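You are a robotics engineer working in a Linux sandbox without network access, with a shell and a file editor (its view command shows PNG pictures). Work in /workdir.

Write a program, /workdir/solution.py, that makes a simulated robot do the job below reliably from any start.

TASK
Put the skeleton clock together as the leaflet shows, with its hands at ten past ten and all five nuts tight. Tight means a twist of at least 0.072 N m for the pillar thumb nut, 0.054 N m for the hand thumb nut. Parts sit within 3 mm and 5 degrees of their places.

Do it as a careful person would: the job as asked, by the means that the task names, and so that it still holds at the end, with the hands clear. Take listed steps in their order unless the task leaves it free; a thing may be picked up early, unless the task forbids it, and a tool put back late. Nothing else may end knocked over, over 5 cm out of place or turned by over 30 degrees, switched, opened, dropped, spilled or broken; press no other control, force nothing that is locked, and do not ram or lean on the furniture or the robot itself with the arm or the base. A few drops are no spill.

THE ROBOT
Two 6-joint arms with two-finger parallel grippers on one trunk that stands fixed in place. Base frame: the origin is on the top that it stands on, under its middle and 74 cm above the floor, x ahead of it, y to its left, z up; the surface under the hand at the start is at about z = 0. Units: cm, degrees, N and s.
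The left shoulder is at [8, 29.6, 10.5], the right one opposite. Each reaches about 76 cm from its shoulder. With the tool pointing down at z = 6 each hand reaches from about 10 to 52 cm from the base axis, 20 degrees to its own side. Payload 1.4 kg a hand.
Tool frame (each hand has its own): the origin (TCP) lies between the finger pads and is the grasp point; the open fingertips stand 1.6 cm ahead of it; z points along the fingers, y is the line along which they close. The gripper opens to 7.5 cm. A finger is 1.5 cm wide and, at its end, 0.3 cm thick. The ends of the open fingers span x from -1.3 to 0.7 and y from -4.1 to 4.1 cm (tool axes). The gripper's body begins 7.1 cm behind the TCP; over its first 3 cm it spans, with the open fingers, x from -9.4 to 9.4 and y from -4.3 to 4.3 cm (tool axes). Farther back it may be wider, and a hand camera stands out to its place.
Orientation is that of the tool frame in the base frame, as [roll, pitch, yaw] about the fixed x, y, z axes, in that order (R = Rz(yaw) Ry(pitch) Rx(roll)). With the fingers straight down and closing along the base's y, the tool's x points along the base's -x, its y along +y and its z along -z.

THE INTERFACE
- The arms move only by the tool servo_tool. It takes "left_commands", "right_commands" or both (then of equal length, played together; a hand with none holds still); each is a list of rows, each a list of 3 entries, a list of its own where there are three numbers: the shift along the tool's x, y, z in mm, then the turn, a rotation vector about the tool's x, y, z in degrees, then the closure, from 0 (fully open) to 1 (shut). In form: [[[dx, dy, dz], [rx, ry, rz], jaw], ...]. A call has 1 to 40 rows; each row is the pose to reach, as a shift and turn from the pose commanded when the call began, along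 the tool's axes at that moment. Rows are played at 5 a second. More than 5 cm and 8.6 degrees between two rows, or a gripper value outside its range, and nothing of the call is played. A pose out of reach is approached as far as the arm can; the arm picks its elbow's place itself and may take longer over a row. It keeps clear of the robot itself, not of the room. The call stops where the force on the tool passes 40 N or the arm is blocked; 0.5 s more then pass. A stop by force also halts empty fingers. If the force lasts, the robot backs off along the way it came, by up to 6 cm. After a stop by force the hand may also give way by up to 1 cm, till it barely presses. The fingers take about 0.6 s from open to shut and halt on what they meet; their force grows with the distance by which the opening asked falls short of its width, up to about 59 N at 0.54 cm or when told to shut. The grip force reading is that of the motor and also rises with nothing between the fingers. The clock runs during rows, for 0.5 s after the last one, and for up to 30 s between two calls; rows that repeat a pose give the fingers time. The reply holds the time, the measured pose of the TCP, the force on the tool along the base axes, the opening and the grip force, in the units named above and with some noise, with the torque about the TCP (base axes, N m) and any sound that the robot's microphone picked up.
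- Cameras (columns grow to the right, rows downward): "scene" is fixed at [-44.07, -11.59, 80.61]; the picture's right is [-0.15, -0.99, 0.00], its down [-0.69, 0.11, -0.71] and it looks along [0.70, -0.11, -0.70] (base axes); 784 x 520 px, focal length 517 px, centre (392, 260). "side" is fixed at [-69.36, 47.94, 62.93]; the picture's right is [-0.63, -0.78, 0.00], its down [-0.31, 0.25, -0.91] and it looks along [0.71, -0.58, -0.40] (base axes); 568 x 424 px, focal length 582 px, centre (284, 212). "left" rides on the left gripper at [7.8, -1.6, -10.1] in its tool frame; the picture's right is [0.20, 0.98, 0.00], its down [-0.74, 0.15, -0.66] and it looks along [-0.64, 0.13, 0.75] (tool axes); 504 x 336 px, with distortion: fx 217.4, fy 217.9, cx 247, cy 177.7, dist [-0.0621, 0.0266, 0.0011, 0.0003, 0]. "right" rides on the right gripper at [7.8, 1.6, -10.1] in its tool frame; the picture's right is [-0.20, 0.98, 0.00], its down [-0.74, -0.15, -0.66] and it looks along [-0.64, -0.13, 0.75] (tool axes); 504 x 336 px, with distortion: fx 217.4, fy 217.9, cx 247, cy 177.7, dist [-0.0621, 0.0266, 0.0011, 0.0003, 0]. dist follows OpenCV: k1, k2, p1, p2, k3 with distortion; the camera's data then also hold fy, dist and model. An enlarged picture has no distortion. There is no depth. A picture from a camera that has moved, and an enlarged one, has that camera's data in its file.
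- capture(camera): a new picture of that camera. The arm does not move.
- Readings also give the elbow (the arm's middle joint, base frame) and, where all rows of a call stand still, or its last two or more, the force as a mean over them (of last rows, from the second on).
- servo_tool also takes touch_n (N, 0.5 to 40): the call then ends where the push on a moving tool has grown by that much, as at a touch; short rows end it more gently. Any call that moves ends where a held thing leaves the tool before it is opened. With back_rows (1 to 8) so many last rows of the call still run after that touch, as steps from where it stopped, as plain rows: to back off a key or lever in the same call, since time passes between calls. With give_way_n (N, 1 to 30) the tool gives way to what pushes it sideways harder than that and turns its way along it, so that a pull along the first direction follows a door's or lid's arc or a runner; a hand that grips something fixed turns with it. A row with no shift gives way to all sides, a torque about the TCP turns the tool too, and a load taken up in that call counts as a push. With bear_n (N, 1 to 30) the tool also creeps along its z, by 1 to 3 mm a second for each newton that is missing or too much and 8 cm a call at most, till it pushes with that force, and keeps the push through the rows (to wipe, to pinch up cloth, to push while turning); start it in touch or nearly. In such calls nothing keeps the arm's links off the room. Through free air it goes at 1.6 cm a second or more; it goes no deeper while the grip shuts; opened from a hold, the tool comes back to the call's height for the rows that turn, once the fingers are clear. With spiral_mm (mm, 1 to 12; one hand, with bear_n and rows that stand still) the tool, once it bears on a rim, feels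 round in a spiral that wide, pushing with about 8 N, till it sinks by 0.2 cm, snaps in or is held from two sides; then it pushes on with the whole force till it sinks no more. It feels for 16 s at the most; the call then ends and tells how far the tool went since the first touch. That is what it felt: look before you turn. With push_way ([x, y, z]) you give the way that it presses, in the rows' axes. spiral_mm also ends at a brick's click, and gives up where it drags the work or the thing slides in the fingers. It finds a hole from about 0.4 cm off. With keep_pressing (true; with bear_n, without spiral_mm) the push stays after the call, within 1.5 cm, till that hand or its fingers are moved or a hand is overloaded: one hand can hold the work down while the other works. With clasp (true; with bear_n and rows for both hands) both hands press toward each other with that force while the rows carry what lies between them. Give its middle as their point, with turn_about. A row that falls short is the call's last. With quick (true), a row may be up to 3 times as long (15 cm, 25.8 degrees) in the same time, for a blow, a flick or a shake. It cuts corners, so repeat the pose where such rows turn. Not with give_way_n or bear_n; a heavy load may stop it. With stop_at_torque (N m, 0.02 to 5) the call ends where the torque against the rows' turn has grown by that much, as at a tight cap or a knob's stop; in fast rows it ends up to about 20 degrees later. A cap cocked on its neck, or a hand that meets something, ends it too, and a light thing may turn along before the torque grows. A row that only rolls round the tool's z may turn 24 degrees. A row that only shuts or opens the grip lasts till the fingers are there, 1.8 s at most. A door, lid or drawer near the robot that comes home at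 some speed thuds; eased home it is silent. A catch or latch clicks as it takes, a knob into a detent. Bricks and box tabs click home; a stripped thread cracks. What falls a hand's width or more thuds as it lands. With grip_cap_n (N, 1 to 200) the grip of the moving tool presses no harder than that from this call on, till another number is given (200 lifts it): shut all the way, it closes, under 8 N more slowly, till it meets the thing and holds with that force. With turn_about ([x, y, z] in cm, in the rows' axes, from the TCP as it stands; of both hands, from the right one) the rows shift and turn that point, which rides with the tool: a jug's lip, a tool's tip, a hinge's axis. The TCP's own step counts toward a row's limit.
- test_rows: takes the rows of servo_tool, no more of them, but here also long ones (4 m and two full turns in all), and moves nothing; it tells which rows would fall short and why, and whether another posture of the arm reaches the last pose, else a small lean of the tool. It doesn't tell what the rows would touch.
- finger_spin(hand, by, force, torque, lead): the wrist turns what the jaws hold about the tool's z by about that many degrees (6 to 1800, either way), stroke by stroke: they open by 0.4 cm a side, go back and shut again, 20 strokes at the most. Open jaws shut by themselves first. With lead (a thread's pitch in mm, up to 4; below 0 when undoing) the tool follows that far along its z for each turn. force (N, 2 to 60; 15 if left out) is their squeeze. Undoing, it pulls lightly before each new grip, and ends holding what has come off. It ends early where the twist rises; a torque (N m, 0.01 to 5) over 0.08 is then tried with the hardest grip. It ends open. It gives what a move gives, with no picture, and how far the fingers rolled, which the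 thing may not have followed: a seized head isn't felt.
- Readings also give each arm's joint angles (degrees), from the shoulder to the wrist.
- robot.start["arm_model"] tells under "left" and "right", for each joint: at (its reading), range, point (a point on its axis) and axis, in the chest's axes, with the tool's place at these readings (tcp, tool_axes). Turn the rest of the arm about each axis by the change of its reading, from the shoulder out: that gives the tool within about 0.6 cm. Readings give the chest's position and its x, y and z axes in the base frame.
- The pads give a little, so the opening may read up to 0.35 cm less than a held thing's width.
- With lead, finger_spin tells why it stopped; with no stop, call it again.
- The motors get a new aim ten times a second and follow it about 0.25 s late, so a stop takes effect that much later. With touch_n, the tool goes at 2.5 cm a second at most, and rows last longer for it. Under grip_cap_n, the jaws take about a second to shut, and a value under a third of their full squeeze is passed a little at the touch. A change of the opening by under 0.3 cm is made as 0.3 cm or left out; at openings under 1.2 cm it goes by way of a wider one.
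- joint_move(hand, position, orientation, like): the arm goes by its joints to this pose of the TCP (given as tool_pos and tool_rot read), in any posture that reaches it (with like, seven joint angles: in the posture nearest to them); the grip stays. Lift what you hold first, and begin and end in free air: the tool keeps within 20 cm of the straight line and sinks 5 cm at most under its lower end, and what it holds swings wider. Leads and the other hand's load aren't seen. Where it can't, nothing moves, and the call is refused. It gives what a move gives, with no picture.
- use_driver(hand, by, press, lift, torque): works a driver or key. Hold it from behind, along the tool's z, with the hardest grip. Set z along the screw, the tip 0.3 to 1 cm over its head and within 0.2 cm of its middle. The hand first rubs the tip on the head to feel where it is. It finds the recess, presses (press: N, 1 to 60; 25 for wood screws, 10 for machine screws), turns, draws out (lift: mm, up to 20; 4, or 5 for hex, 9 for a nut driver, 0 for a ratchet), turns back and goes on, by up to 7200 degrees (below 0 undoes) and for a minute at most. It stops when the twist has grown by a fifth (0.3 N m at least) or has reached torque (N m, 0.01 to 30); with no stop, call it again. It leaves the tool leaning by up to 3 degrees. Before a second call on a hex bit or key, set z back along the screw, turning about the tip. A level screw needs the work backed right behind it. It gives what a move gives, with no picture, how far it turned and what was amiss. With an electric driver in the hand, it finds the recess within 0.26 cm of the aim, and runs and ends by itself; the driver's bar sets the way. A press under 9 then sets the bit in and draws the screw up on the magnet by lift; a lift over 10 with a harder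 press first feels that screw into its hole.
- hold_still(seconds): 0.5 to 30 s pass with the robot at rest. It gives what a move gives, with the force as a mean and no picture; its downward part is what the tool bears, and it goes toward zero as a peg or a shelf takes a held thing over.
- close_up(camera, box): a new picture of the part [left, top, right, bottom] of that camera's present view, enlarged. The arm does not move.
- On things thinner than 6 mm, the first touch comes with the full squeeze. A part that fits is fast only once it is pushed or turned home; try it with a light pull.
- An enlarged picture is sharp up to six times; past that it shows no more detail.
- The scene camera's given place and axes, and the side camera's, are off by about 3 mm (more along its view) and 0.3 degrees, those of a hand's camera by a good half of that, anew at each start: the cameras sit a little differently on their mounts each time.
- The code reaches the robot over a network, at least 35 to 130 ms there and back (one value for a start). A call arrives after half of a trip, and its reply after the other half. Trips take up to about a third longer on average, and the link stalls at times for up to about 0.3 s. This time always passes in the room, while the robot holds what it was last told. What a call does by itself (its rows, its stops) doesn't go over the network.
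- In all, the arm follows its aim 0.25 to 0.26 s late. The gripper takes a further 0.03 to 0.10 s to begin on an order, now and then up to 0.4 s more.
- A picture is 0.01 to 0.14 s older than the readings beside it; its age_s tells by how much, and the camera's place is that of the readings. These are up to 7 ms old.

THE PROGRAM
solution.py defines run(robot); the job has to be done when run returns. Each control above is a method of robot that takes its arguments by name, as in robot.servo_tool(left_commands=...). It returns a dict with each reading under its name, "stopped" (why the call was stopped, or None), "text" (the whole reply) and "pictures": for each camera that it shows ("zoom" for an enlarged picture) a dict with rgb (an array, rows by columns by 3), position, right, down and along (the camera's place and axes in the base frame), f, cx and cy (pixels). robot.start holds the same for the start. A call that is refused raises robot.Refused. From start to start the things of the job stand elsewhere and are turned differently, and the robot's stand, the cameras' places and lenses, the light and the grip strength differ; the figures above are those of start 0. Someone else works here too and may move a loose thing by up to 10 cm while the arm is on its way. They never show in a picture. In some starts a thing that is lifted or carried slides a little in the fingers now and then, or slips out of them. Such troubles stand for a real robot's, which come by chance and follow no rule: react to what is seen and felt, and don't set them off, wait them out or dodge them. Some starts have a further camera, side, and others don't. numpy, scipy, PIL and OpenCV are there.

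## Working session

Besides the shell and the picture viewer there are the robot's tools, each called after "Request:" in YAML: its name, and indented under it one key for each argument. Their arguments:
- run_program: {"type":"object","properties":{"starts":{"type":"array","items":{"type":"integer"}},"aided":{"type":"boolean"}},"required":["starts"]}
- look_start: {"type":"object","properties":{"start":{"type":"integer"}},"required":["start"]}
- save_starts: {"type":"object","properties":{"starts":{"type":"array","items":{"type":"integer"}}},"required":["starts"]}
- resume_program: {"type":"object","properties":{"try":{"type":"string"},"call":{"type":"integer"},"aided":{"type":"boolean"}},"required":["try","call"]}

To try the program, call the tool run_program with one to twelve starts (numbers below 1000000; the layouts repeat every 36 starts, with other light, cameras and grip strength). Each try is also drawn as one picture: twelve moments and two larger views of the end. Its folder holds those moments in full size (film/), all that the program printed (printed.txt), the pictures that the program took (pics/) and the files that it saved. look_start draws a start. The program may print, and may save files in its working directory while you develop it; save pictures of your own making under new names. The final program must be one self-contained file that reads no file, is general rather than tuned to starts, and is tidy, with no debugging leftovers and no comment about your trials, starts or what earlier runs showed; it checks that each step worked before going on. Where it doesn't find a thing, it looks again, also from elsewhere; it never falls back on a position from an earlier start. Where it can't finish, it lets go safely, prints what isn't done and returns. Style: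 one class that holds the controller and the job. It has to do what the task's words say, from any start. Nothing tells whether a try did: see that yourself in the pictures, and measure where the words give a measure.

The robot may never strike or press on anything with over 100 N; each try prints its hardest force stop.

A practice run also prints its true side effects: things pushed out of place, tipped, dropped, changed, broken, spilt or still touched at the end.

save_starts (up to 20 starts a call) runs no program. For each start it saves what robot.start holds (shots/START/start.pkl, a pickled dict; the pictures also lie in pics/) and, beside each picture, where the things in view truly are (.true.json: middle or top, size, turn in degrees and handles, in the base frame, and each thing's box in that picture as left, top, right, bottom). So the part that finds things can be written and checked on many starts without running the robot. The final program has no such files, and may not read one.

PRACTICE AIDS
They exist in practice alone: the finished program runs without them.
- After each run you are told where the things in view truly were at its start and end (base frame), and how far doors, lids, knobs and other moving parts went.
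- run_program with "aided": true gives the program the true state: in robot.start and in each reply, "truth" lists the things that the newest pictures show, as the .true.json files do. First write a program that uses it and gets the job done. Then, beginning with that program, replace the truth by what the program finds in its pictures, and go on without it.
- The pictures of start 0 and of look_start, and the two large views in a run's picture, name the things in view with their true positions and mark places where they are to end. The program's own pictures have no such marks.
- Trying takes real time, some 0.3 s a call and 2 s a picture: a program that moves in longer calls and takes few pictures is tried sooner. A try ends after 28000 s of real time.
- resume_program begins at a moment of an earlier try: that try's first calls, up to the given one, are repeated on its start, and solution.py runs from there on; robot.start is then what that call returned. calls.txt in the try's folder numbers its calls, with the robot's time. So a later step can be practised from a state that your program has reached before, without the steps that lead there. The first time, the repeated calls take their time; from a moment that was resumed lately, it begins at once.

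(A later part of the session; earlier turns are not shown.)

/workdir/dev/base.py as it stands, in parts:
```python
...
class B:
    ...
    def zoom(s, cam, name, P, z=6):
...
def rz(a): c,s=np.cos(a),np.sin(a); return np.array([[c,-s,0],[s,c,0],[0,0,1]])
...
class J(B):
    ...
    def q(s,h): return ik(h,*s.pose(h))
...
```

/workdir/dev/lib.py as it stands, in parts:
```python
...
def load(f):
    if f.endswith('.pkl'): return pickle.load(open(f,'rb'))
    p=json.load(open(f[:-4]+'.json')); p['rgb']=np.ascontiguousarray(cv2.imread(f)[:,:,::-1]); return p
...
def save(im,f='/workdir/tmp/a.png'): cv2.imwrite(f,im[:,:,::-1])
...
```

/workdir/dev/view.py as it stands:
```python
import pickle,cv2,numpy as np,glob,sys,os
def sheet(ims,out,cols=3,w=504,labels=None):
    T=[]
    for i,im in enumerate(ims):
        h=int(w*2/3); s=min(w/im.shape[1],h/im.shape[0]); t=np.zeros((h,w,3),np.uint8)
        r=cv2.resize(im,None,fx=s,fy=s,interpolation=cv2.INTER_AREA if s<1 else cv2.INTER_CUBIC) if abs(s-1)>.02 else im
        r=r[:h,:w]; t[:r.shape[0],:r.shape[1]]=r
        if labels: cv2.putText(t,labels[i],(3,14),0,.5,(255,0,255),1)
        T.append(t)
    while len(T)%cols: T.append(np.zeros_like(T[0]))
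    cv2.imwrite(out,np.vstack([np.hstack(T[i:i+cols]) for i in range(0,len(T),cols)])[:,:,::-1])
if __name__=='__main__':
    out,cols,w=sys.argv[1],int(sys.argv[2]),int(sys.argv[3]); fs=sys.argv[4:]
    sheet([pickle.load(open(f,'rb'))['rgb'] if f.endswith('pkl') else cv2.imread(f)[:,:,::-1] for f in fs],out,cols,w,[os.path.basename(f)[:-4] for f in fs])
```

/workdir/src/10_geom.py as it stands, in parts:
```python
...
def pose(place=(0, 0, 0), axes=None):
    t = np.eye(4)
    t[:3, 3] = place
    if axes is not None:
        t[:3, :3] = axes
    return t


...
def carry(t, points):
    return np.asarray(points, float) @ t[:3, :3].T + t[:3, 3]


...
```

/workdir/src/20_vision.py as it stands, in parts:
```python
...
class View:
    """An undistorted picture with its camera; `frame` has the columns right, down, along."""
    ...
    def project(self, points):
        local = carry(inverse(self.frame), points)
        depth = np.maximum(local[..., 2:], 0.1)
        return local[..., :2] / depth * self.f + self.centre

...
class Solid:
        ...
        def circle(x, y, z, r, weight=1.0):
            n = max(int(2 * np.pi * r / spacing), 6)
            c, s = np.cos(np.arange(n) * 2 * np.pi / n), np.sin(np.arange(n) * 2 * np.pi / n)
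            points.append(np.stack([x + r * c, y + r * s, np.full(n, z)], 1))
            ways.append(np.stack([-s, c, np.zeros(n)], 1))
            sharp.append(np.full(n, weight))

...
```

View /workdir/tmp/a.png

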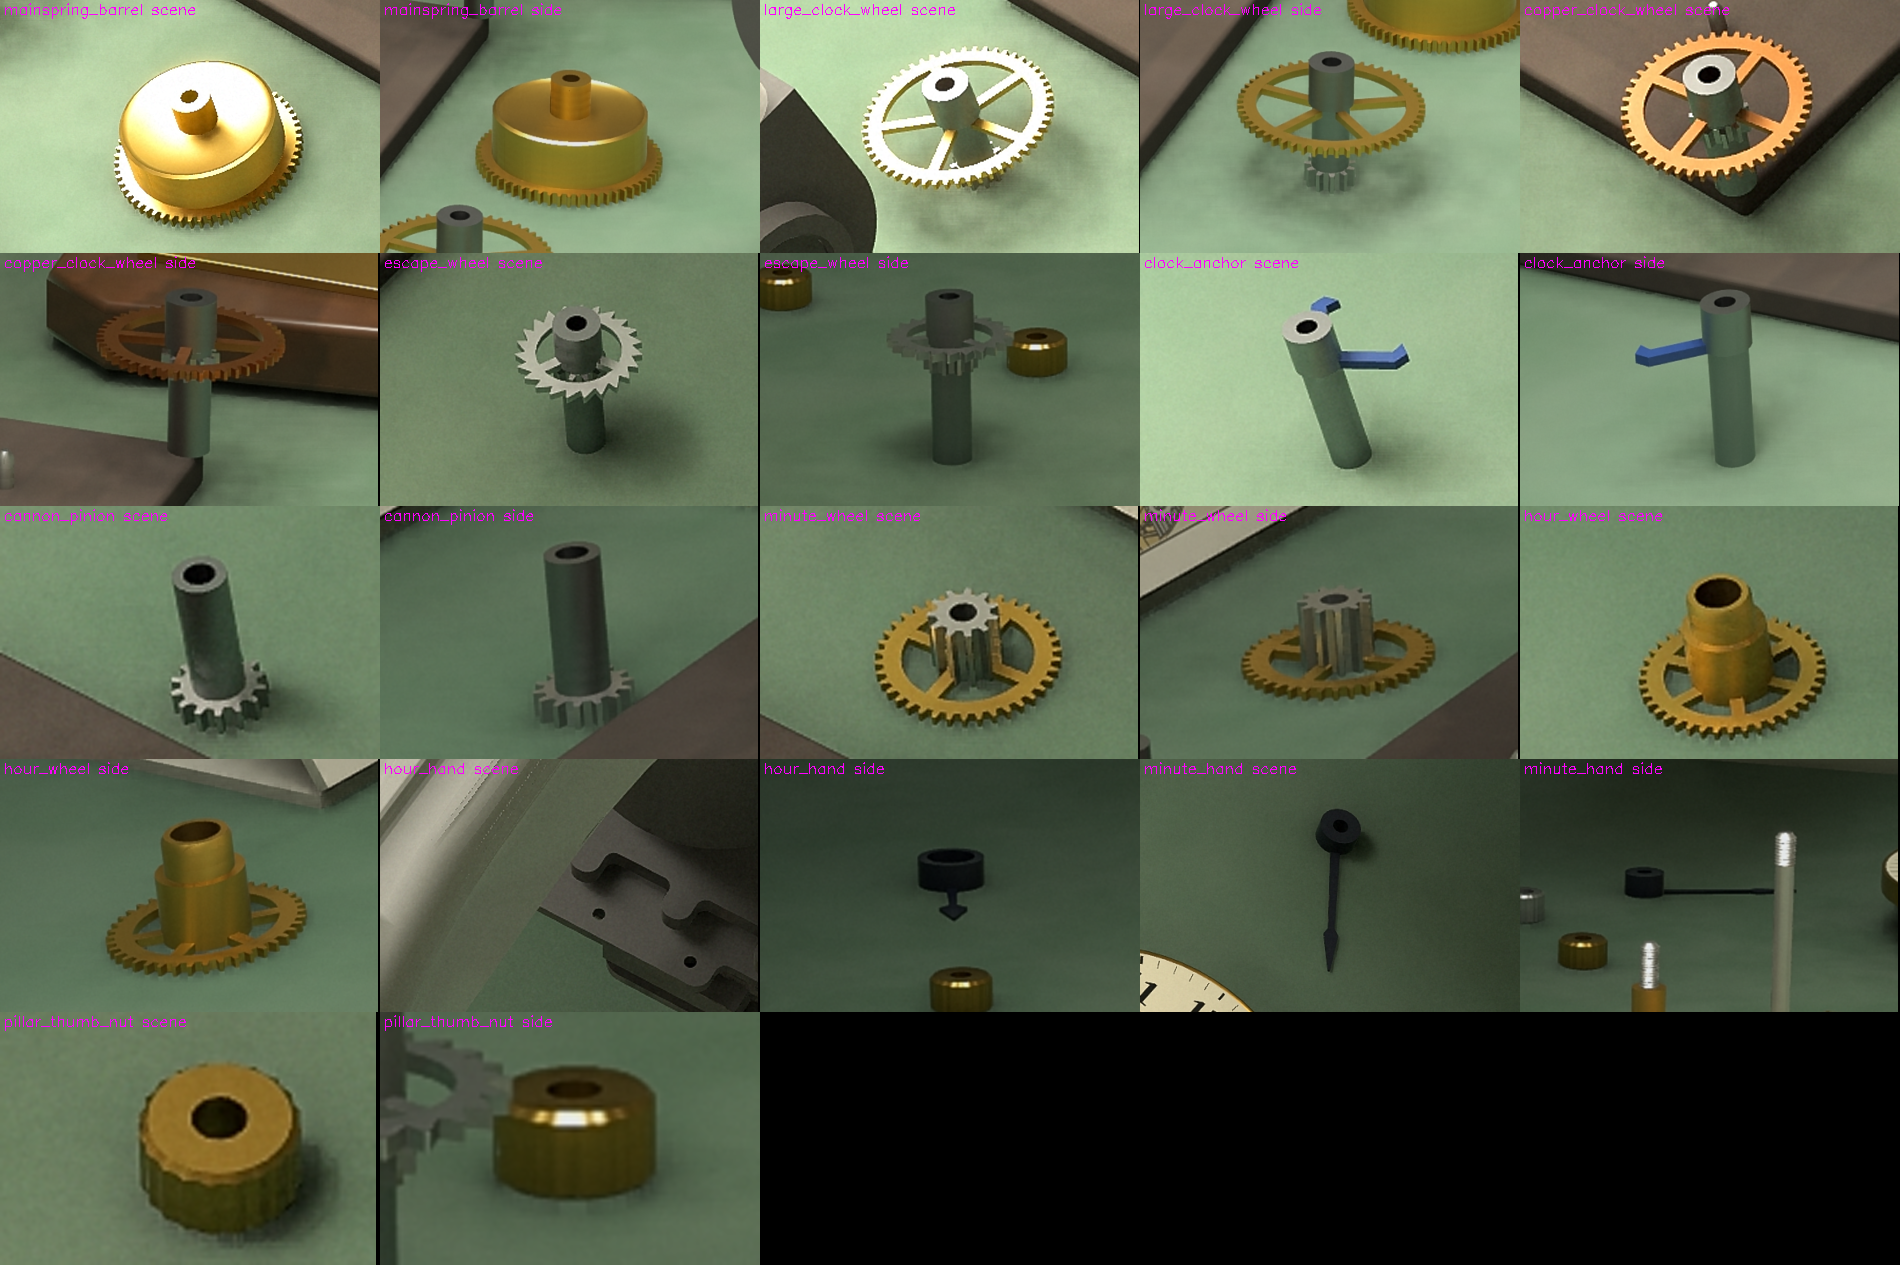

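```bash
cd /workdir; python3 dev/view.py tmp/a.png 3 640 runs/006_start4/clock_front_plate_{scene,side,h0,h1}.pkl runs/006_start4/clock_dial_{scene,side,h0,h1}.pkl runs/006_start4/hour_hand_h{0,1}.pkl runs/006_start4/minute_hand_h{0,1}.pkl
```

```text
(no output)
```

View /workdir/tmp/a.png

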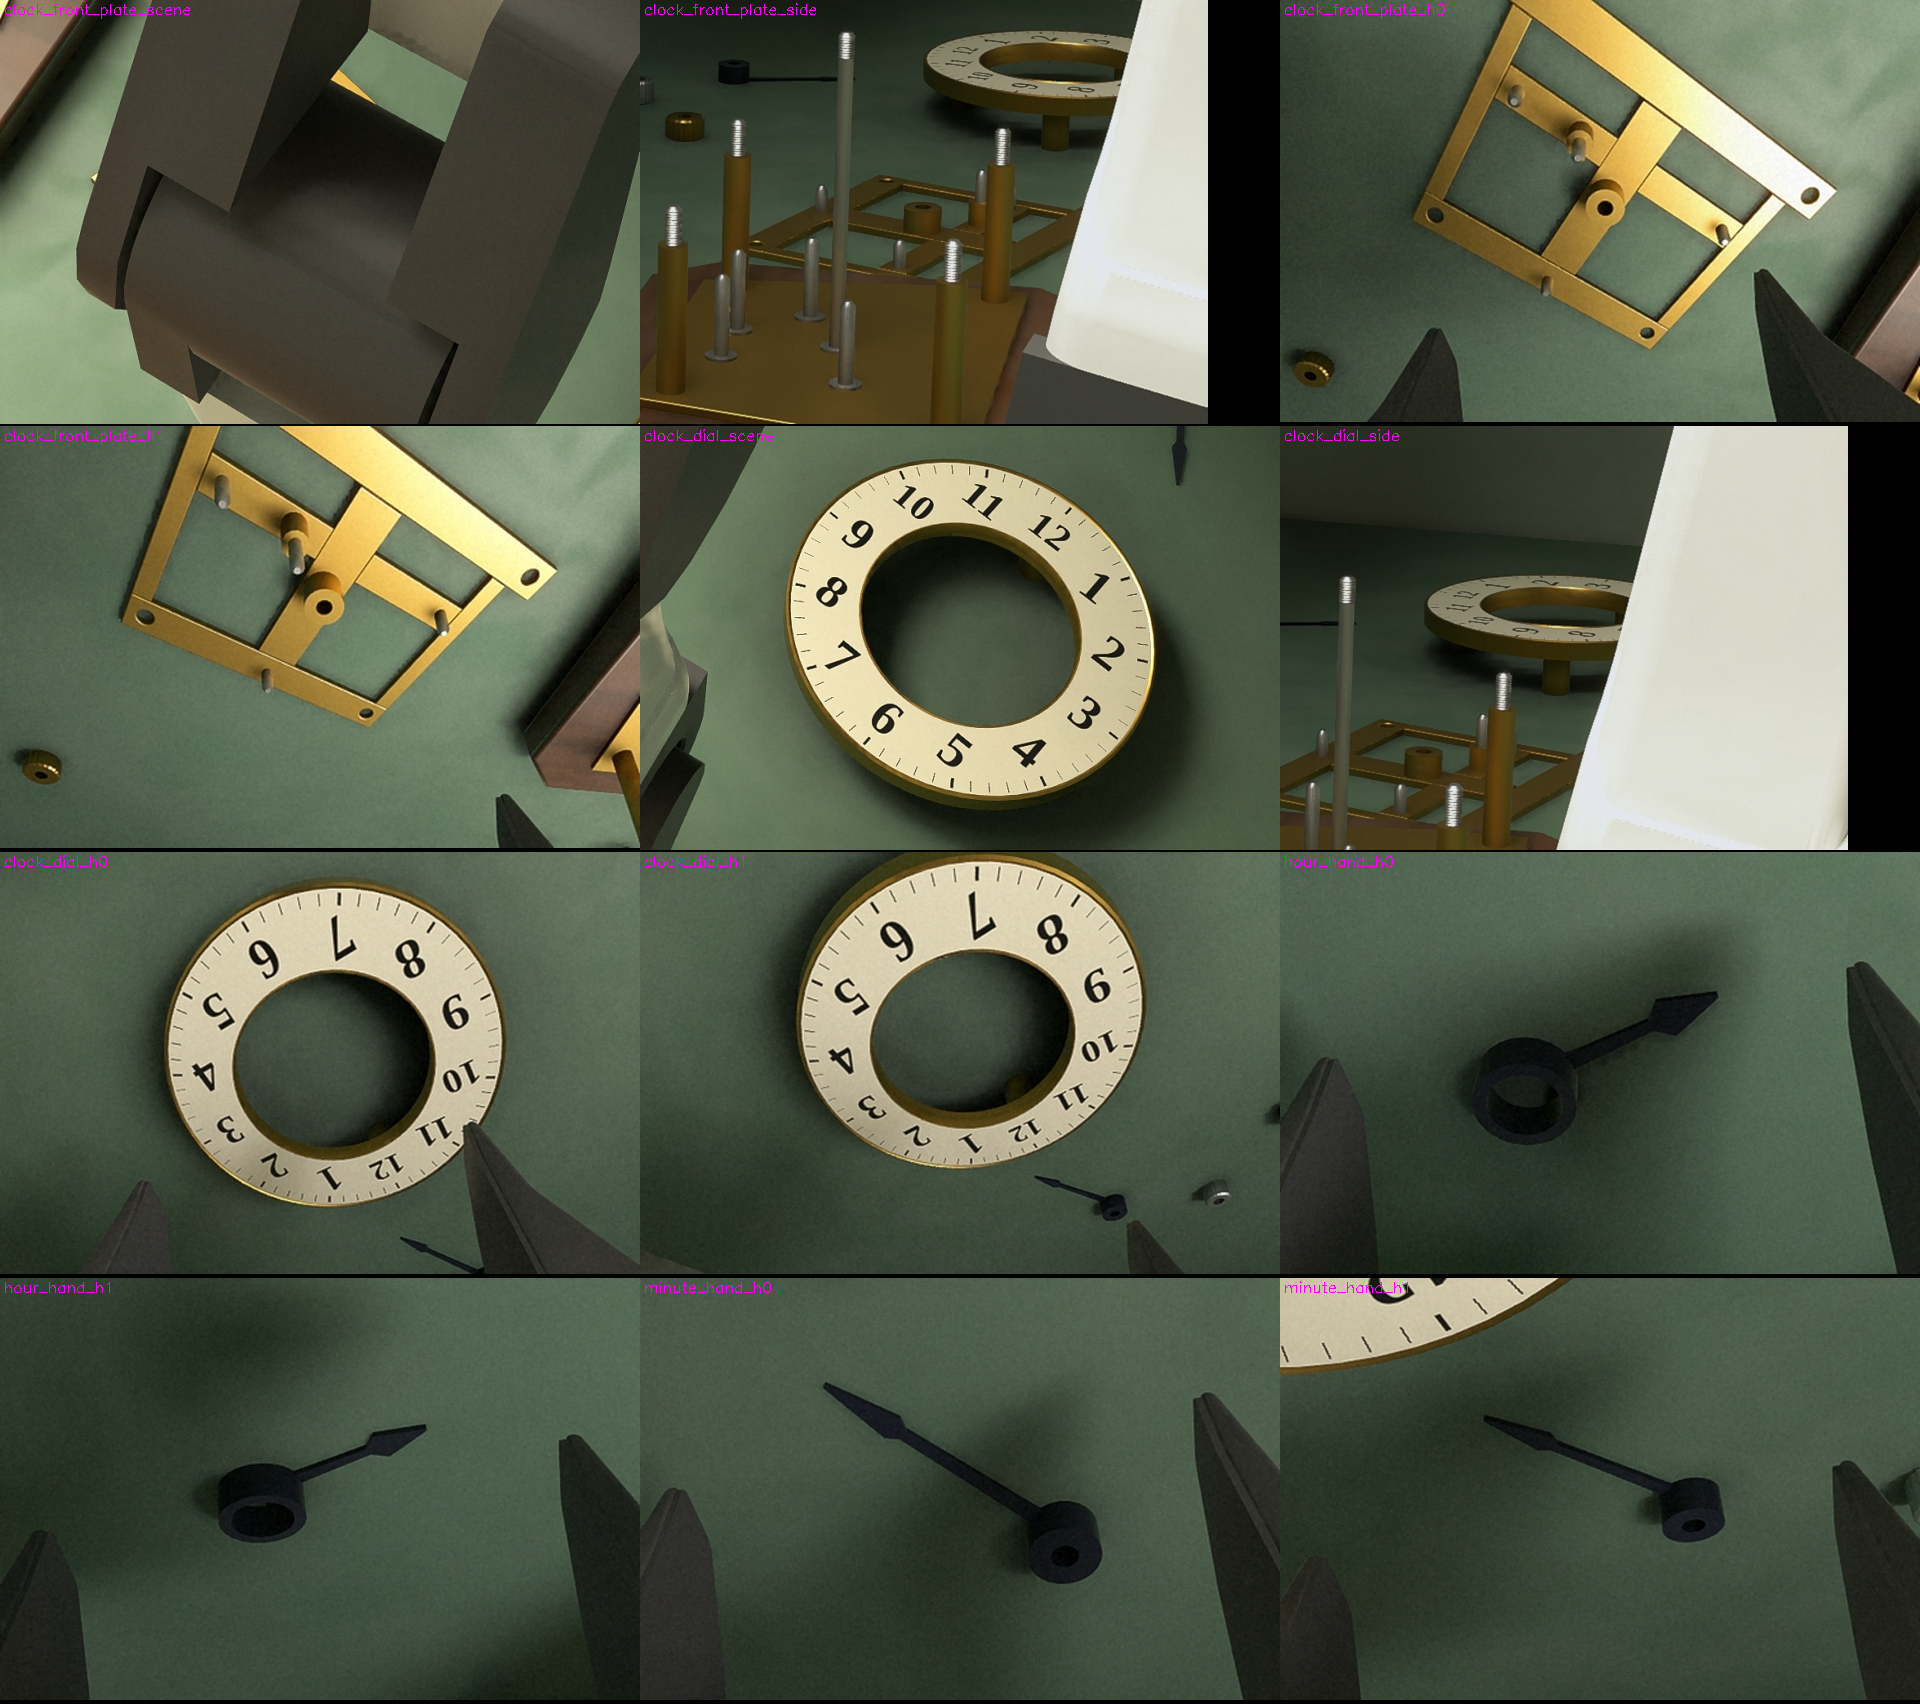

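```bash
cd /workdir; cat > dev/e5.py <<'E'
def run(robot):
    b = J(robot)
    for i,t in enumerate(robot.start['truth']):
        for cam in ('scene','side'):
            c = robot.start['pictures'][cam]; H, W = c['rgb'].shape[:2]
            A = np.array([c['right'], c['down'], c['along']]); q=A@(np.array(t['centre'])-c['position']); s=c['f']/q[2]
            u=c['cx']+s*q[0]; v=c['cy']+s*q[1]
            if not(0<u<W and 0<v<H): continue
            z=min(6,H/(s*max(t['size'])*1.25))
            b.zoom(cam, '%02d_%s'%(i,cam), t['centre'], z)
    pickle.dump(robot.start['truth'],open('truth.pkl','wb'))
E
cat dev/base.py dev/e5.py > solution.py
```

```text
(no output)
```

Request:
run_program:
  starts: [0,3,5,7,12,20,24,33]
  aided: true

```text
start 0: the program ran to its end; ended at 2 s after 32 calls; force stops 0; side effects: none; picture: runs/010_start0/film.png
truly, at the start (base frame, cm): clock backboard middle [35.7, -25.7, 6.3], turned -41.0 degrees; mainspring barrel middle [25.8, -7.1, 2.4], turned -145.0 degrees; large clock wheel middle [-0.1, -15.2, 1.8], turned 16.0 degrees; copper clock wheel middle [-7.3, -8.5, 1.9], turned -47.0 degrees; escape wheel middle [24.2, -40.3, 2.2], turned -174.0 degrees; clock anchor middle [40.8, -12.2, 2.2], turned -20.0 degrees; clock front plate middle [46.1, -41.5, 1.2], turned -49.0 degrees; cannon pinion middle [18.2, 0.6, 2.4], turned -7.0 degrees; minute wheel middle [22.4, 8.0, 0.7], turned 151.0 degrees; hour wheel middle [36.6, -3.7, 1.1], turned 110.0 degrees; clock dial middle [38.2, -58.6, 1.3], turned -166.0 degrees; hour hand middle [68.3, -47.9, 0.4], turned -175.0 degrees; minute hand middle [74.3, -27.3, 0.4], turned -1.0 degrees; pillar thumb nut middle [53.7, -35.0, 0.5], turned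 143.0 degrees; pillar thumb nut middle [53.5, -27.2, 0.5], turned 26.0 degrees; pillar thumb nut middle [61.0, -41.2, 0.5], turned 29.0 degrees
truly, at the end (base frame, cm): clock backboard middle [35.7, -25.7, 6.3], turned -41.0 degrees; mainspring barrel middle [25.8, -7.1, 2.4], turned -145.0 degrees; large clock wheel middle [-0.1, -15.2, 1.8], turned 16.0 degrees; copper clock wheel middle [-7.3, -8.5, 1.9], turned -47.0 degrees; escape wheel middle [24.2, -40.3, 2.2], turned -174.0 degrees; clock anchor middle [40.8, -12.2, 2.2], turned -20.0 degrees; clock front plate middle [46.1, -41.5, 1.2], turned -49.0 degrees; cannon pinion middle [18.2, 0.6, 2.4], turned -7.0 degrees; minute wheel middle [22.4, 8.0, 0.7], turned 151.0 degrees; hour wheel middle [36.6, -3.7, 1.1], turned 110.0 degrees; clock dial middle [38.2, -58.6, 1.3], turned -166.0 degrees; hour hand middle [68.3, -47.9, 0.4], turned -175.0 degrees; minute hand middle [74.3, -27.3, 0.4], turned -1.0 degrees; pillar thumb nut middle [53.7, -35.0, 0.5], turned 143.0 degrees; pillar thumb nut middle [53.5, -27.2, 0.5], turned 26.0 degrees; pillar thumb nut middle [61.0, -41.2, 0.5], turned 29.0 degrees

start 3: the program ran to its end; ended at 5 s after 32 calls; force stops 0; side effects: none; picture: runs/010_start3/film.png
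truly, at the start (base frame, cm): clock backboard middle [25.5, -8.1, 6.3], turned 5.0 degrees; mainspring barrel middle [43.1, 29.3, 2.2], turned 163.0 degrees; large clock wheel middle [26.6, 10.1, 2.8], turned -64.0 degrees; copper clock wheel middle [46.8, 19.3, 1.9], turned -85.0 degrees; escape wheel middle [7.8, 15.3, 2.2], turned -150.0 degrees; clock anchor middle [18.0, 33.2, 2.2], turned -9.0 degrees; clock front plate middle [29.4, -30.1, 1.2], turned -76.0 degrees; cannon pinion middle [38.2, -11.2, 1.4], turned 73.0 degrees; minute wheel middle [13.9, 21.3, 0.7], turned 140.0 degrees; hour wheel middle [13.3, 7.6, 1.1], turned -15.0 degrees; clock dial middle [18.9, -48.0, 1.3], turned -40.0 degrees; hour hand middle [50.3, -47.2, 0.4], turned -31.0 degrees; minute hand middle [39.3, -53.8, 0.4], turned -10.0 degrees; pillar thumb nut middle [48.9, -17.1, 0.5], turned 130.0 degrees; pillar thumb nut middle [47.5, -10.4, 0.5], turned -172.0 degrees; pillar thumb nut middle [45.0, -21.2, 0.5], turned -151.0 degrees
truly, at the end (base frame, cm): clock backboard middle [25.5, -8.1, 6.3], turned 5.0 degrees; mainspring barrel middle [43.1, 29.3, 2.2], turned 163.0 degrees; large clock wheel middle [26.6, 10.1, 2.8], turned -64.0 degrees; copper clock wheel middle [46.8, 19.3, 1.9], turned -85.0 degrees; escape wheel middle [7.8, 15.3, 2.2], turned -150.0 degrees; clock anchor middle [18.0, 33.2, 2.2], turned -9.0 degrees; clock front plate middle [29.4, -30.1, 1.2], turned -76.0 degrees; cannon pinion middle [38.2, -11.2, 1.4], turned 73.0 degrees; minute wheel middle [13.9, 21.3, 0.7], turned 140.0 degrees; hour wheel middle [13.3, 7.6, 1.1], turned -15.0 degrees; clock dial middle [18.9, -48.0, 1.3], turned -40.0 degrees; hour hand middle [50.3, -47.2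, 0.4], turned -31.0 degrees; minute hand middle [39.3, -53.8, 0.4], turned -10.0 degrees; pillar thumb nut middle [48.9, -17.1, 0.5], turned 130.0 degrees; pillar thumb nut middle [47.5, -10.4, 0.5], turned -172.0 degrees; pillar thumb nut middle [45.0, -21.2, 0.5], turned -151.0 degrees

start 5: the program ran to its end; ended at 4 s after 32 calls; force stops 0; side effects: none; picture: runs/010_start5/film.png
truly, at the start (base frame, cm): clock backboard middle [29.8, -8.2, 6.3], turned -88.0 degrees; mainspring barrel middle [15.4, -15.2, 1.4], turned 112.0 degrees; large clock wheel middle [41.2, 9.1, 2.8], turned 121.0 degrees; copper clock wheel middle [48.8, 7.2, 2.9], turned -20.0 degrees; escape wheel middle [53.5, 27.4, 1.1], turned -96.0 degrees; clock anchor middle [39.1, 33.1, 2.2], turned -115.0 degrees; clock front plate middle [28.4, -28.3, 1.2], turned -94.0 degrees; cannon pinion middle [43.3, -4.0, 1.4], turned -108.0 degrees; minute wheel middle [49.3, 14.9, 1.7], turned -54.0 degrees; hour wheel middle [15.0, 13.9, 1.1], turned 170.0 degrees; clock dial middle [18.7, -44.5, 1.3], turned 14.0 degrees; hour hand middle [32.2, -50.4, 0.4], turned -101.0 degrees; minute hand middle [40.3, -36.9, 0.4], turned -58.0 degrees; pillar thumb nut middle [42.7, -17.5, 0.5], turned -19.0 degrees; pillar thumb nut middle [48.5, -25.4, 0.5], turned -107.0 degrees; pillar thumb nut middle [44.0, -25.3, 0.5], turned -135.0 degrees
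truly, at the end (base frame, cm): clock backboard middle [29.8, -8.2, 6.3], turned -88.0 degrees; mainspring barrel middle [15.4, -15.2, 1.4], turned 112.0 degrees; large clock wheel middle [41.2, 9.1, 2.8], turned 121.0 degrees; copper clock wheel middle [48.8, 7.2, 2.9], turned -20.0 degrees; escape wheel middle [53.5, 27.4, 1.1], turned -96.0 degrees; clock anchor middle [39.1, 33.1, 2.2], turned -115.0 degrees; clock front plate middle [28.4, -28.3, 1.2], turned -94.0 degrees; cannon pinion middle [43.3, -4.0, 1.4], turned -108.0 degrees; minute wheel middle [49.3, 14.9, 1.7], turned -54.0 degrees; hour wheel middle [15.0, 13.9, 1.1], turned 170.0 degrees; clock dial middle [18.7, -44.5, 1.3], turned 14.0 degrees; hour hand middle [32.2, -50.4, 0.4], turned -101.0 degrees; minute hand middle [40.3, -36.9, 0.4], turned -58.0 degrees; pillar thumb nut middle [42.7, -17.5, 0.5], turned -19.0 degrees; pillar thumb nut middle [48.5, -25.4, 0.5], turned -107.0 degrees; pillar thumb nut middle [44.0, -25.3, 0.5], turned -135.0 degrees

start 7: the program ran to its end; ended at 4 s after 32 calls; force stops 0; side effects: none; picture: runs/010_start7/film.png
truly, at the start (base frame, cm): clock backboard middle [22.0, 23.3, 6.3], turned 93.0 degrees; mainspring barrel middle [36.8, 43.7, 2.4], turned -110.0 degrees; large clock wheel middle [7.5, 47.1, 1.8], turned 19.0 degrees; copper clock wheel middle [39.5, 54.5, 2.9], turned -29.0 degrees; escape wheel middle [41.6, 30.3, 2.2], turned -59.0 degrees; clock anchor middle [47.3, 57.0, 3.2], turned 43.0 degrees; clock front plate middle [35.6, 6.4, 1.2], turned 7.0 degrees; cannon pinion middle [34.6, 58.2, 2.4], turned 75.0 degrees; minute wheel middle [34.1, 16.2, 0.7], turned 127.0 degrees; hour wheel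 middle [24.1, 47.8, 1.7], turned 45.0 degrees; clock dial middle [20.7, -10.6, 1.3], turned -178.0 degrees; hour hand middle [33.0, -15.1, 0.4], turned -63.0 degrees; minute hand middle [41.7, -9.7, 0.4], turned 101.0 degrees; pillar thumb nut middle [42.2, 24.7, 0.5], turned 12.0 degrees; pillar thumb nut middle [47.0, 20.7, 0.5], turned -149.0 degrees; pillar thumb nut middle [45.6, -2.3, 0.5], turned 169.0 degrees
truly, at the end (base frame, cm): clock backboard middle [22.0, 23.3, 6.3], turned 93.0 degrees; mainspring barrel middle [36.8, 43.7, 2.4], turned -110.0 degrees; large clock wheel middle [7.5, 47.1, 1.8], turned 19.0 degrees; copper clock wheel middle [39.5, 54.5, 2.9], turned -29.0 degrees; escape wheel middle [41.6, 30.3, 2.2], turned -59.0 degrees; clock anchor middle [47.3, 57.0, 3.2], turned 43.0 degrees; clock front plate middle [35.6, 6.4, 1.2], turned 7.0 degrees; cannon pinion middle [34.6, 58.2, 2.4], turned 75.0 degrees; minute wheel middle [34.1, 16.2, 0.7], turned 127.0 degrees; hour wheel middle [24.1, 47.8, 1.7], turned 45.0 degrees; clock dial middle [20.7, -10.6, 1.3], turned -178.0 degrees; hour hand middle [33.0, -15.1, 0.4], turned -63.0 degrees; minute hand middle [41.7, -9.7, 0.4], turned 101.0 degrees; pillar thumb nut middle [42.2, 24.7, 0.5], turned 12.0 degrees; pillar thumb nut middle [47.0, 20.7, 0.5], turned -149.0 degrees; pillar thumb nut middle [45.6, -2.3, 0.5], turned 169.0 degrees

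start 12: the program ran to its end; ended at 4 s after 32 calls; force stops 0; side effects: none; picture: runs/010_start12/film.png
truly, at the start (base frame, cm): clock backboard middle [34.1, -1.1, 6.3], turned 3.0 degrees; mainspring barrel middle [50.9, 32.5, 1.4], turned 136.0 degrees; large clock wheel middle [37.1, 32.1, 2.8], turned -163.0 degrees; copper clock wheel middle [48.3, -5.2, 1.9], turned -39.0 degrees; escape wheel middle [12.9, 18.9, 2.2], turned -5.0 degrees; clock anchor middle [19.9, 4.0, 2.2], turned 107.0 degrees; clock front plate middle [12.3, -13.9, 1.2], turned -39.0 degrees; cannon pinion middle [31.0, 25.9, 2.4], turned -69.0 degrees; minute wheel middle [39.6, 25.3, 1.7], turned 74.0 degrees; hour wheel middle [44.2, 14.7, 2.1], turned -176.0 degrees; clock dial middle [27.9, -46.4, 1.3], turned -38.0 degrees; hour hand middle [52.2, -23.4, 0.4], turned -80.0 degrees; minute hand middle [55.5, -34.6, 0.4], turned 45.0 degrees; pillar thumb nut middle [49.0, -12.0, 0.5], turned -173.0 degrees; pillar thumb nut middle [39.3, -14.7, 0.5], turned -55.0 degrees; pillar thumb nut middle [43.1, -15.6, 0.5], turned 12.0 degrees
truly, at the end (base frame, cm): clock backboard middle [34.1, -1.1, 6.3], turned 3.0 degrees; mainspring barrel middle [50.9, 32.5, 1.4], turned 136.0 degrees; large clock wheel middle [37.1, 32.1, 2.8], turned -163.0 degrees; copper clock wheel middle [48.3, -5.2, 1.9], turned -39.0 degrees; escape wheel middle [12.9, 18.9, 2.2], turned -5.0 degrees; clock anchor middle [19.9, 4.0, 2.2], turned 107.0 degrees; clock front plate middle [12.3, -13.9, 1.2], turned -39.0 degrees; cannon pinion middle [31.0, 25.9, 2.4], turned -69.0 degrees; minute wheel middle [39.6, 25.3, 1.7], turned 74.0 degrees; hour wheel middle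 [44.2, 14.7, 2.1], turned -176.0 degrees; clock dial middle [27.9, -46.4, 1.3], turned -38.0 degrees; hour hand middle [52.2, -23.4, 0.4], turned -80.0 degrees; minute hand middle [55.5, -34.6, 0.4], turned 45.0 degrees; pillar thumb nut middle [49.0, -12.0, 0.5], turned -173.0 degrees; pillar thumb nut middle [39.3, -14.7, 0.5], turned -55.0 degrees; pillar thumb nut middle [43.1, -15.6, 0.5], turned 12.0 degrees

start 20: the program ran to its end; ended at 2 s after 32 calls; force stops 0; side effects: none; picture: runs/010_start20/film.png
truly, at the start (base frame, cm): clock backboard middle [28.1, 6.3, 6.3], turned -85.0 degrees; mainspring barrel middle [42.9, 11.7, 1.4], turned -102.0 degrees; large clock wheel middle [18.6, 38.1, 1.8], turned -34.0 degrees; copper clock wheel middle [6.1, 15.1, 1.9], turned 129.0 degrees; escape wheel middle [26.8, 23.0, 3.2], turned -139.0 degrees; clock anchor middle [43.4, 28.4, 3.2], turned -101.0 degrees; clock front plate middle [33.7, -14.0, 1.2], turned -106.0 degrees; cannon pinion middle [47.5, 35.9, 2.4], turned 41.0 degrees; minute wheel middle [26.3, 33.4, 1.5], turned 98.0 degrees; hour wheel middle [47.0, 42.6, 2.1], turned -167.0 degrees; clock dial middle [36.2, -41.3, 1.3], turned -78.0 degrees; hour hand middle [49.9, -17.9, 0.4], turned -21.0 degrees; minute hand middle [50.6, -37.3, 0.4], turned -96.0 degrees; pillar thumb nut middle [42.4, -0.2, 0.5], turned 129.0 degrees; pillar thumb nut middle [48.7, -4.1, 0.5], turned -80.0 degrees; pillar thumb nut middle [47.1, 4.3, 0.5], turned 3.0 degrees
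truly, at the end (base frame, cm): clock backboard middle [28.1, 6.3, 6.3], turned -85.0 degrees; mainspring barrel middle [42.9, 11.7, 1.4], turned -102.0 degrees; large clock wheel middle [18.6, 38.1, 1.8], turned -34.0 degrees; copper clock wheel middle [6.1, 15.1, 1.9], turned 129.0 degrees; escape wheel middle [26.8, 23.0, 3.2], turned -139.0 degrees; clock anchor middle [43.4, 28.4, 3.2], turned -101.0 degrees; clock front plate middle [33.7, -14.0, 1.2], turned -106.0 degrees; cannon pinion middle [47.5, 35.9, 2.4], turned 41.0 degrees; minute wheel middle [26.3, 33.4, 1.5], turned 98.0 degrees; hour wheel middle [47.0, 42.6, 2.1], turned -167.0 degrees; clock dial middle [36.2, -41.3, 1.3], turned -78.0 degrees; hour hand middle [49.9, -17.9, 0.4], turned -21.0 degrees; minute hand middle [50.6, -37.3, 0.4], turned -96.0 degrees; pillar thumb nut middle [42.4, -0.2, 0.5], turned 129.0 degrees; pillar thumb nut middle [48.7, -4.1, 0.5], turned -80.0 degrees; pillar thumb nut middle [47.1, 4.3, 0.5], turned 3.0 degrees

start 24: the program ran to its end; ended at 3 s after 32 calls; force stops 0; side effects: none; picture: runs/010_start24/film.png
truly, at the start (base frame, cm): clock backboard middle [29.8, 18.2, 6.3], turned 102.0 degrees; mainspring barrel middle [15.3, 30.4, 1.9], turned -155.0 degrees; large clock wheel middle [33.4, 59.6, 1.8], turned -80.0 degrees; copper clock wheel middle [11.1, 53.4, 1.9], turned 174.0 degrees; escape wheel middle [43.3, 38.1, 2.2], turned -87.0 degrees; clock anchor middle [46.6, 45.9, 2.2], turned 29.0 degrees; clock front plate middle [12.0, -1.3, 1.2], turned 90.0 degrees; cannon pinion middle [3.5, 43.1, 1.4], turned 157.0 degrees; minute wheel middle [32.2, 33.3, 1.7], turned 82.0 degrees; hour wheel middle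 [38.9, 51.7, 2.1], turned 162.0 degrees; clock dial middle [21.8, -33.4, 1.3], turned -147.0 degrees; hour hand middle [23.1, -13.4, 0.4], turned -52.0 degrees; minute hand middle [52.1, -28.1, 0.4], turned -136.0 degrees; pillar thumb nut middle [37.9, 5.1, 0.5], turned -65.0 degrees; hand thumb nut middle [48.6, -18.3, 0.5], turned -38.0 degrees; leaflet middle [57.3, 20.4, 13.3], turned -91.0 degrees
truly, at the end (base frame, cm): clock backboard middle [29.8, 18.2, 6.3], turned 102.0 degrees; mainspring barrel middle [15.3, 30.4, 1.9], turned -155.0 degrees; large clock wheel middle [33.4, 59.6, 1.8], turned -80.0 degrees; copper clock wheel middle [11.1, 53.4, 1.9], turned 174.0 degrees; escape wheel middle [43.3, 38.1, 2.2], turned -87.0 degrees; clock anchor middle [46.6, 45.9, 2.2], turned 29.0 degrees; clock front plate middle [12.0, -1.3, 1.2], turned 90.0 degrees; cannon pinion middle [3.5, 43.1, 1.4], turned 157.0 degrees; minute wheel middle [32.2, 33.3, 1.7], turned 82.0 degrees; hour wheel middle [38.9, 51.7, 2.1], turned 162.0 degrees; clock dial middle [21.8, -33.4, 1.3], turned -147.0 degrees; hour hand middle [23.1, -13.4, 0.4], turned -52.0 degrees; minute hand middle [52.1, -28.1, 0.4], turned -136.0 degrees; pillar thumb nut middle [37.9, 5.1, 0.5], turned -65.0 degrees; pillar thumb nut middle [36.3, -5.1, 0.5], turned 99.0 degrees; hand thumb nut middle [48.6, -18.3, 0.5], turned -38.0 degrees

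start 33: the program ran to its end; ended at 3 s after 32 calls; force stops 0; side effects: none; picture: runs/010_start33/film.png
truly, at the start (base frame, cm): clock backboard middle [24.9, 3.6, 6.3], turned 10.0 degrees; mainspring barrel middle [33.9, 30.1, 2.4], turned -78.0 degrees; large clock wheel middle [52.0, 31.0, 1.8], turned 98.0 degrees; copper clock wheel middle [8.7, 16.5, 1.4], turned 52.0 degrees; escape wheel middle [42.1, 11.2, 2.2], turned -137.0 degrees; clock anchor middle [31.5, -11.0, 2.2], turned -174.0 degrees; clock front plate middle [17.9, -15.9, 1.2], turned -6.0 degrees; cannon pinion middle [25.4, 37.2, 2.4], turned -31.0 degrees; minute wheel middle [40.6, 39.9, 1.2], turned 48.0 degrees; hour wheel middle [41.8, 18.0, 2.1], turned -101.0 degrees; clock dial middle [23.6, -35.5, 1.3], turned -28.0 degrees; hour hand middle [51.8, -42.3, 0.4], turned -136.0 degrees; minute hand middle [40.3, -43.5, 0.4], turned -81.0 degrees; pillar thumb nut middle [40.0, -5.9, 0.5], turned -114.0 degrees; pillar thumb nut middle [40.4, -15.5, 0.5], turned 99.0 degrees; pillar thumb nut middle [39.1, -11.9, 0.5], turned 36.0 degrees
truly, at the end (base frame, cm): clock backboard middle [24.9, 3.6, 6.3], turned 10.0 degrees; mainspring barrel middle [33.9, 30.1, 2.4], turned -78.0 degrees; large clock wheel middle [52.0, 31.0, 1.8], turned 98.0 degrees; copper clock wheel middle [8.7, 16.5, 1.4], turned 52.0 degrees; escape wheel middle [42.1, 11.2, 2.2], turned -137.0 degrees; clock anchor middle [31.5, -11.0, 2.2], turned -174.0 degrees; clock front plate middle [17.9, -15.9, 1.2], turned -6.0 degrees; cannon pinion middle [25.4, 37.2, 2.4], turned -31.0 degrees; minute wheel middle [40.6, 39.9, 1.2], turned 48.0 degrees; hour wheel middle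 [41.8, 18.0, 2.1], turned -101.0 degrees; clock dial middle [23.6, -35.5, 1.3], turned -28.0 degrees; hour hand middle [51.8, -42.3, 0.4], turned -136.0 degrees; minute hand middle [40.3, -43.5, 0.4], turned -81.0 degrees; pillar thumb nut middle [40.0, -5.9, 0.5], turned -114.0 degrees; pillar thumb nut middle [40.4, -15.5, 0.5], turned 99.0 degrees; pillar thumb nut middle [39.1, -11.9, 0.5], turned 36.0 degrees
```

```bash
cd /workdir; cat >> dev/lib.py <<'E'
def tpose(t,mid=(0,0)):
    R=rz(np.radians(t['yaw'])); return pose(np.array([*t['centre'][:2],t['foot_top_z'][0]])-R@[*mid,0],R)
def obs_of(name):
    out=[]
    for d in sorted(glob.glob('/workdir/runs/010_*')):
        for i,t in enumerate(pickle.load(open(d+'/truth.pkl','rb'))):
            if t['name']==name and t['tilt']<2:
                for c in('scene','side'):
                    try: out.append((View(load(f'{d}/{i:02d}_{c}.pkl')),t,d[-7:]+c))
                    except FileNotFoundError: pass
    return out
def rectify(v,T,half,z,k):
    a=np.arange(-half,half,1/k); X,Y=np.meshgrid(a,-a); px=v.project(carry(T,np.stack([X,Y,X*0+z],-1))).astype(np.float32)
    im=cv2.remap(v.rgb,px,None,cv2.INTER_CUBIC).copy()
    for g in range(-int(half),int(half)+1):
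        for h in range(-int(half),int(half)+1): cv2.circle(im,(int((g+half)*k),int((half-h)*k)),2,(255,0,255) if g and h else (0,0,255),-1)
    return im
E
cat > tmp/s2.py <<'E'
exec(open('/workdir/dev/lib.py').read())
rows=[]
for name,half,z in(('clock front plate',7.5,.3),('clock dial',6.5,2.5),('hour hand',3.5,.15),('minute hand',3.5,.15),('clock anchor',2.2,3.3)):
    O=[o for o in obs_of(name) if 'scene' in o[2]]
    rows.append(np.hstack([cv2.resize(rectify(v,tpose(t),half,z,160/half*1.5),(320,320),interpolation=cv2.INTER_AREA) for v,t,n in (O*2)[:6]]))
save(np.vstack(rows))
E
python3 tmp/s2.py
```

```text
(no output)
```

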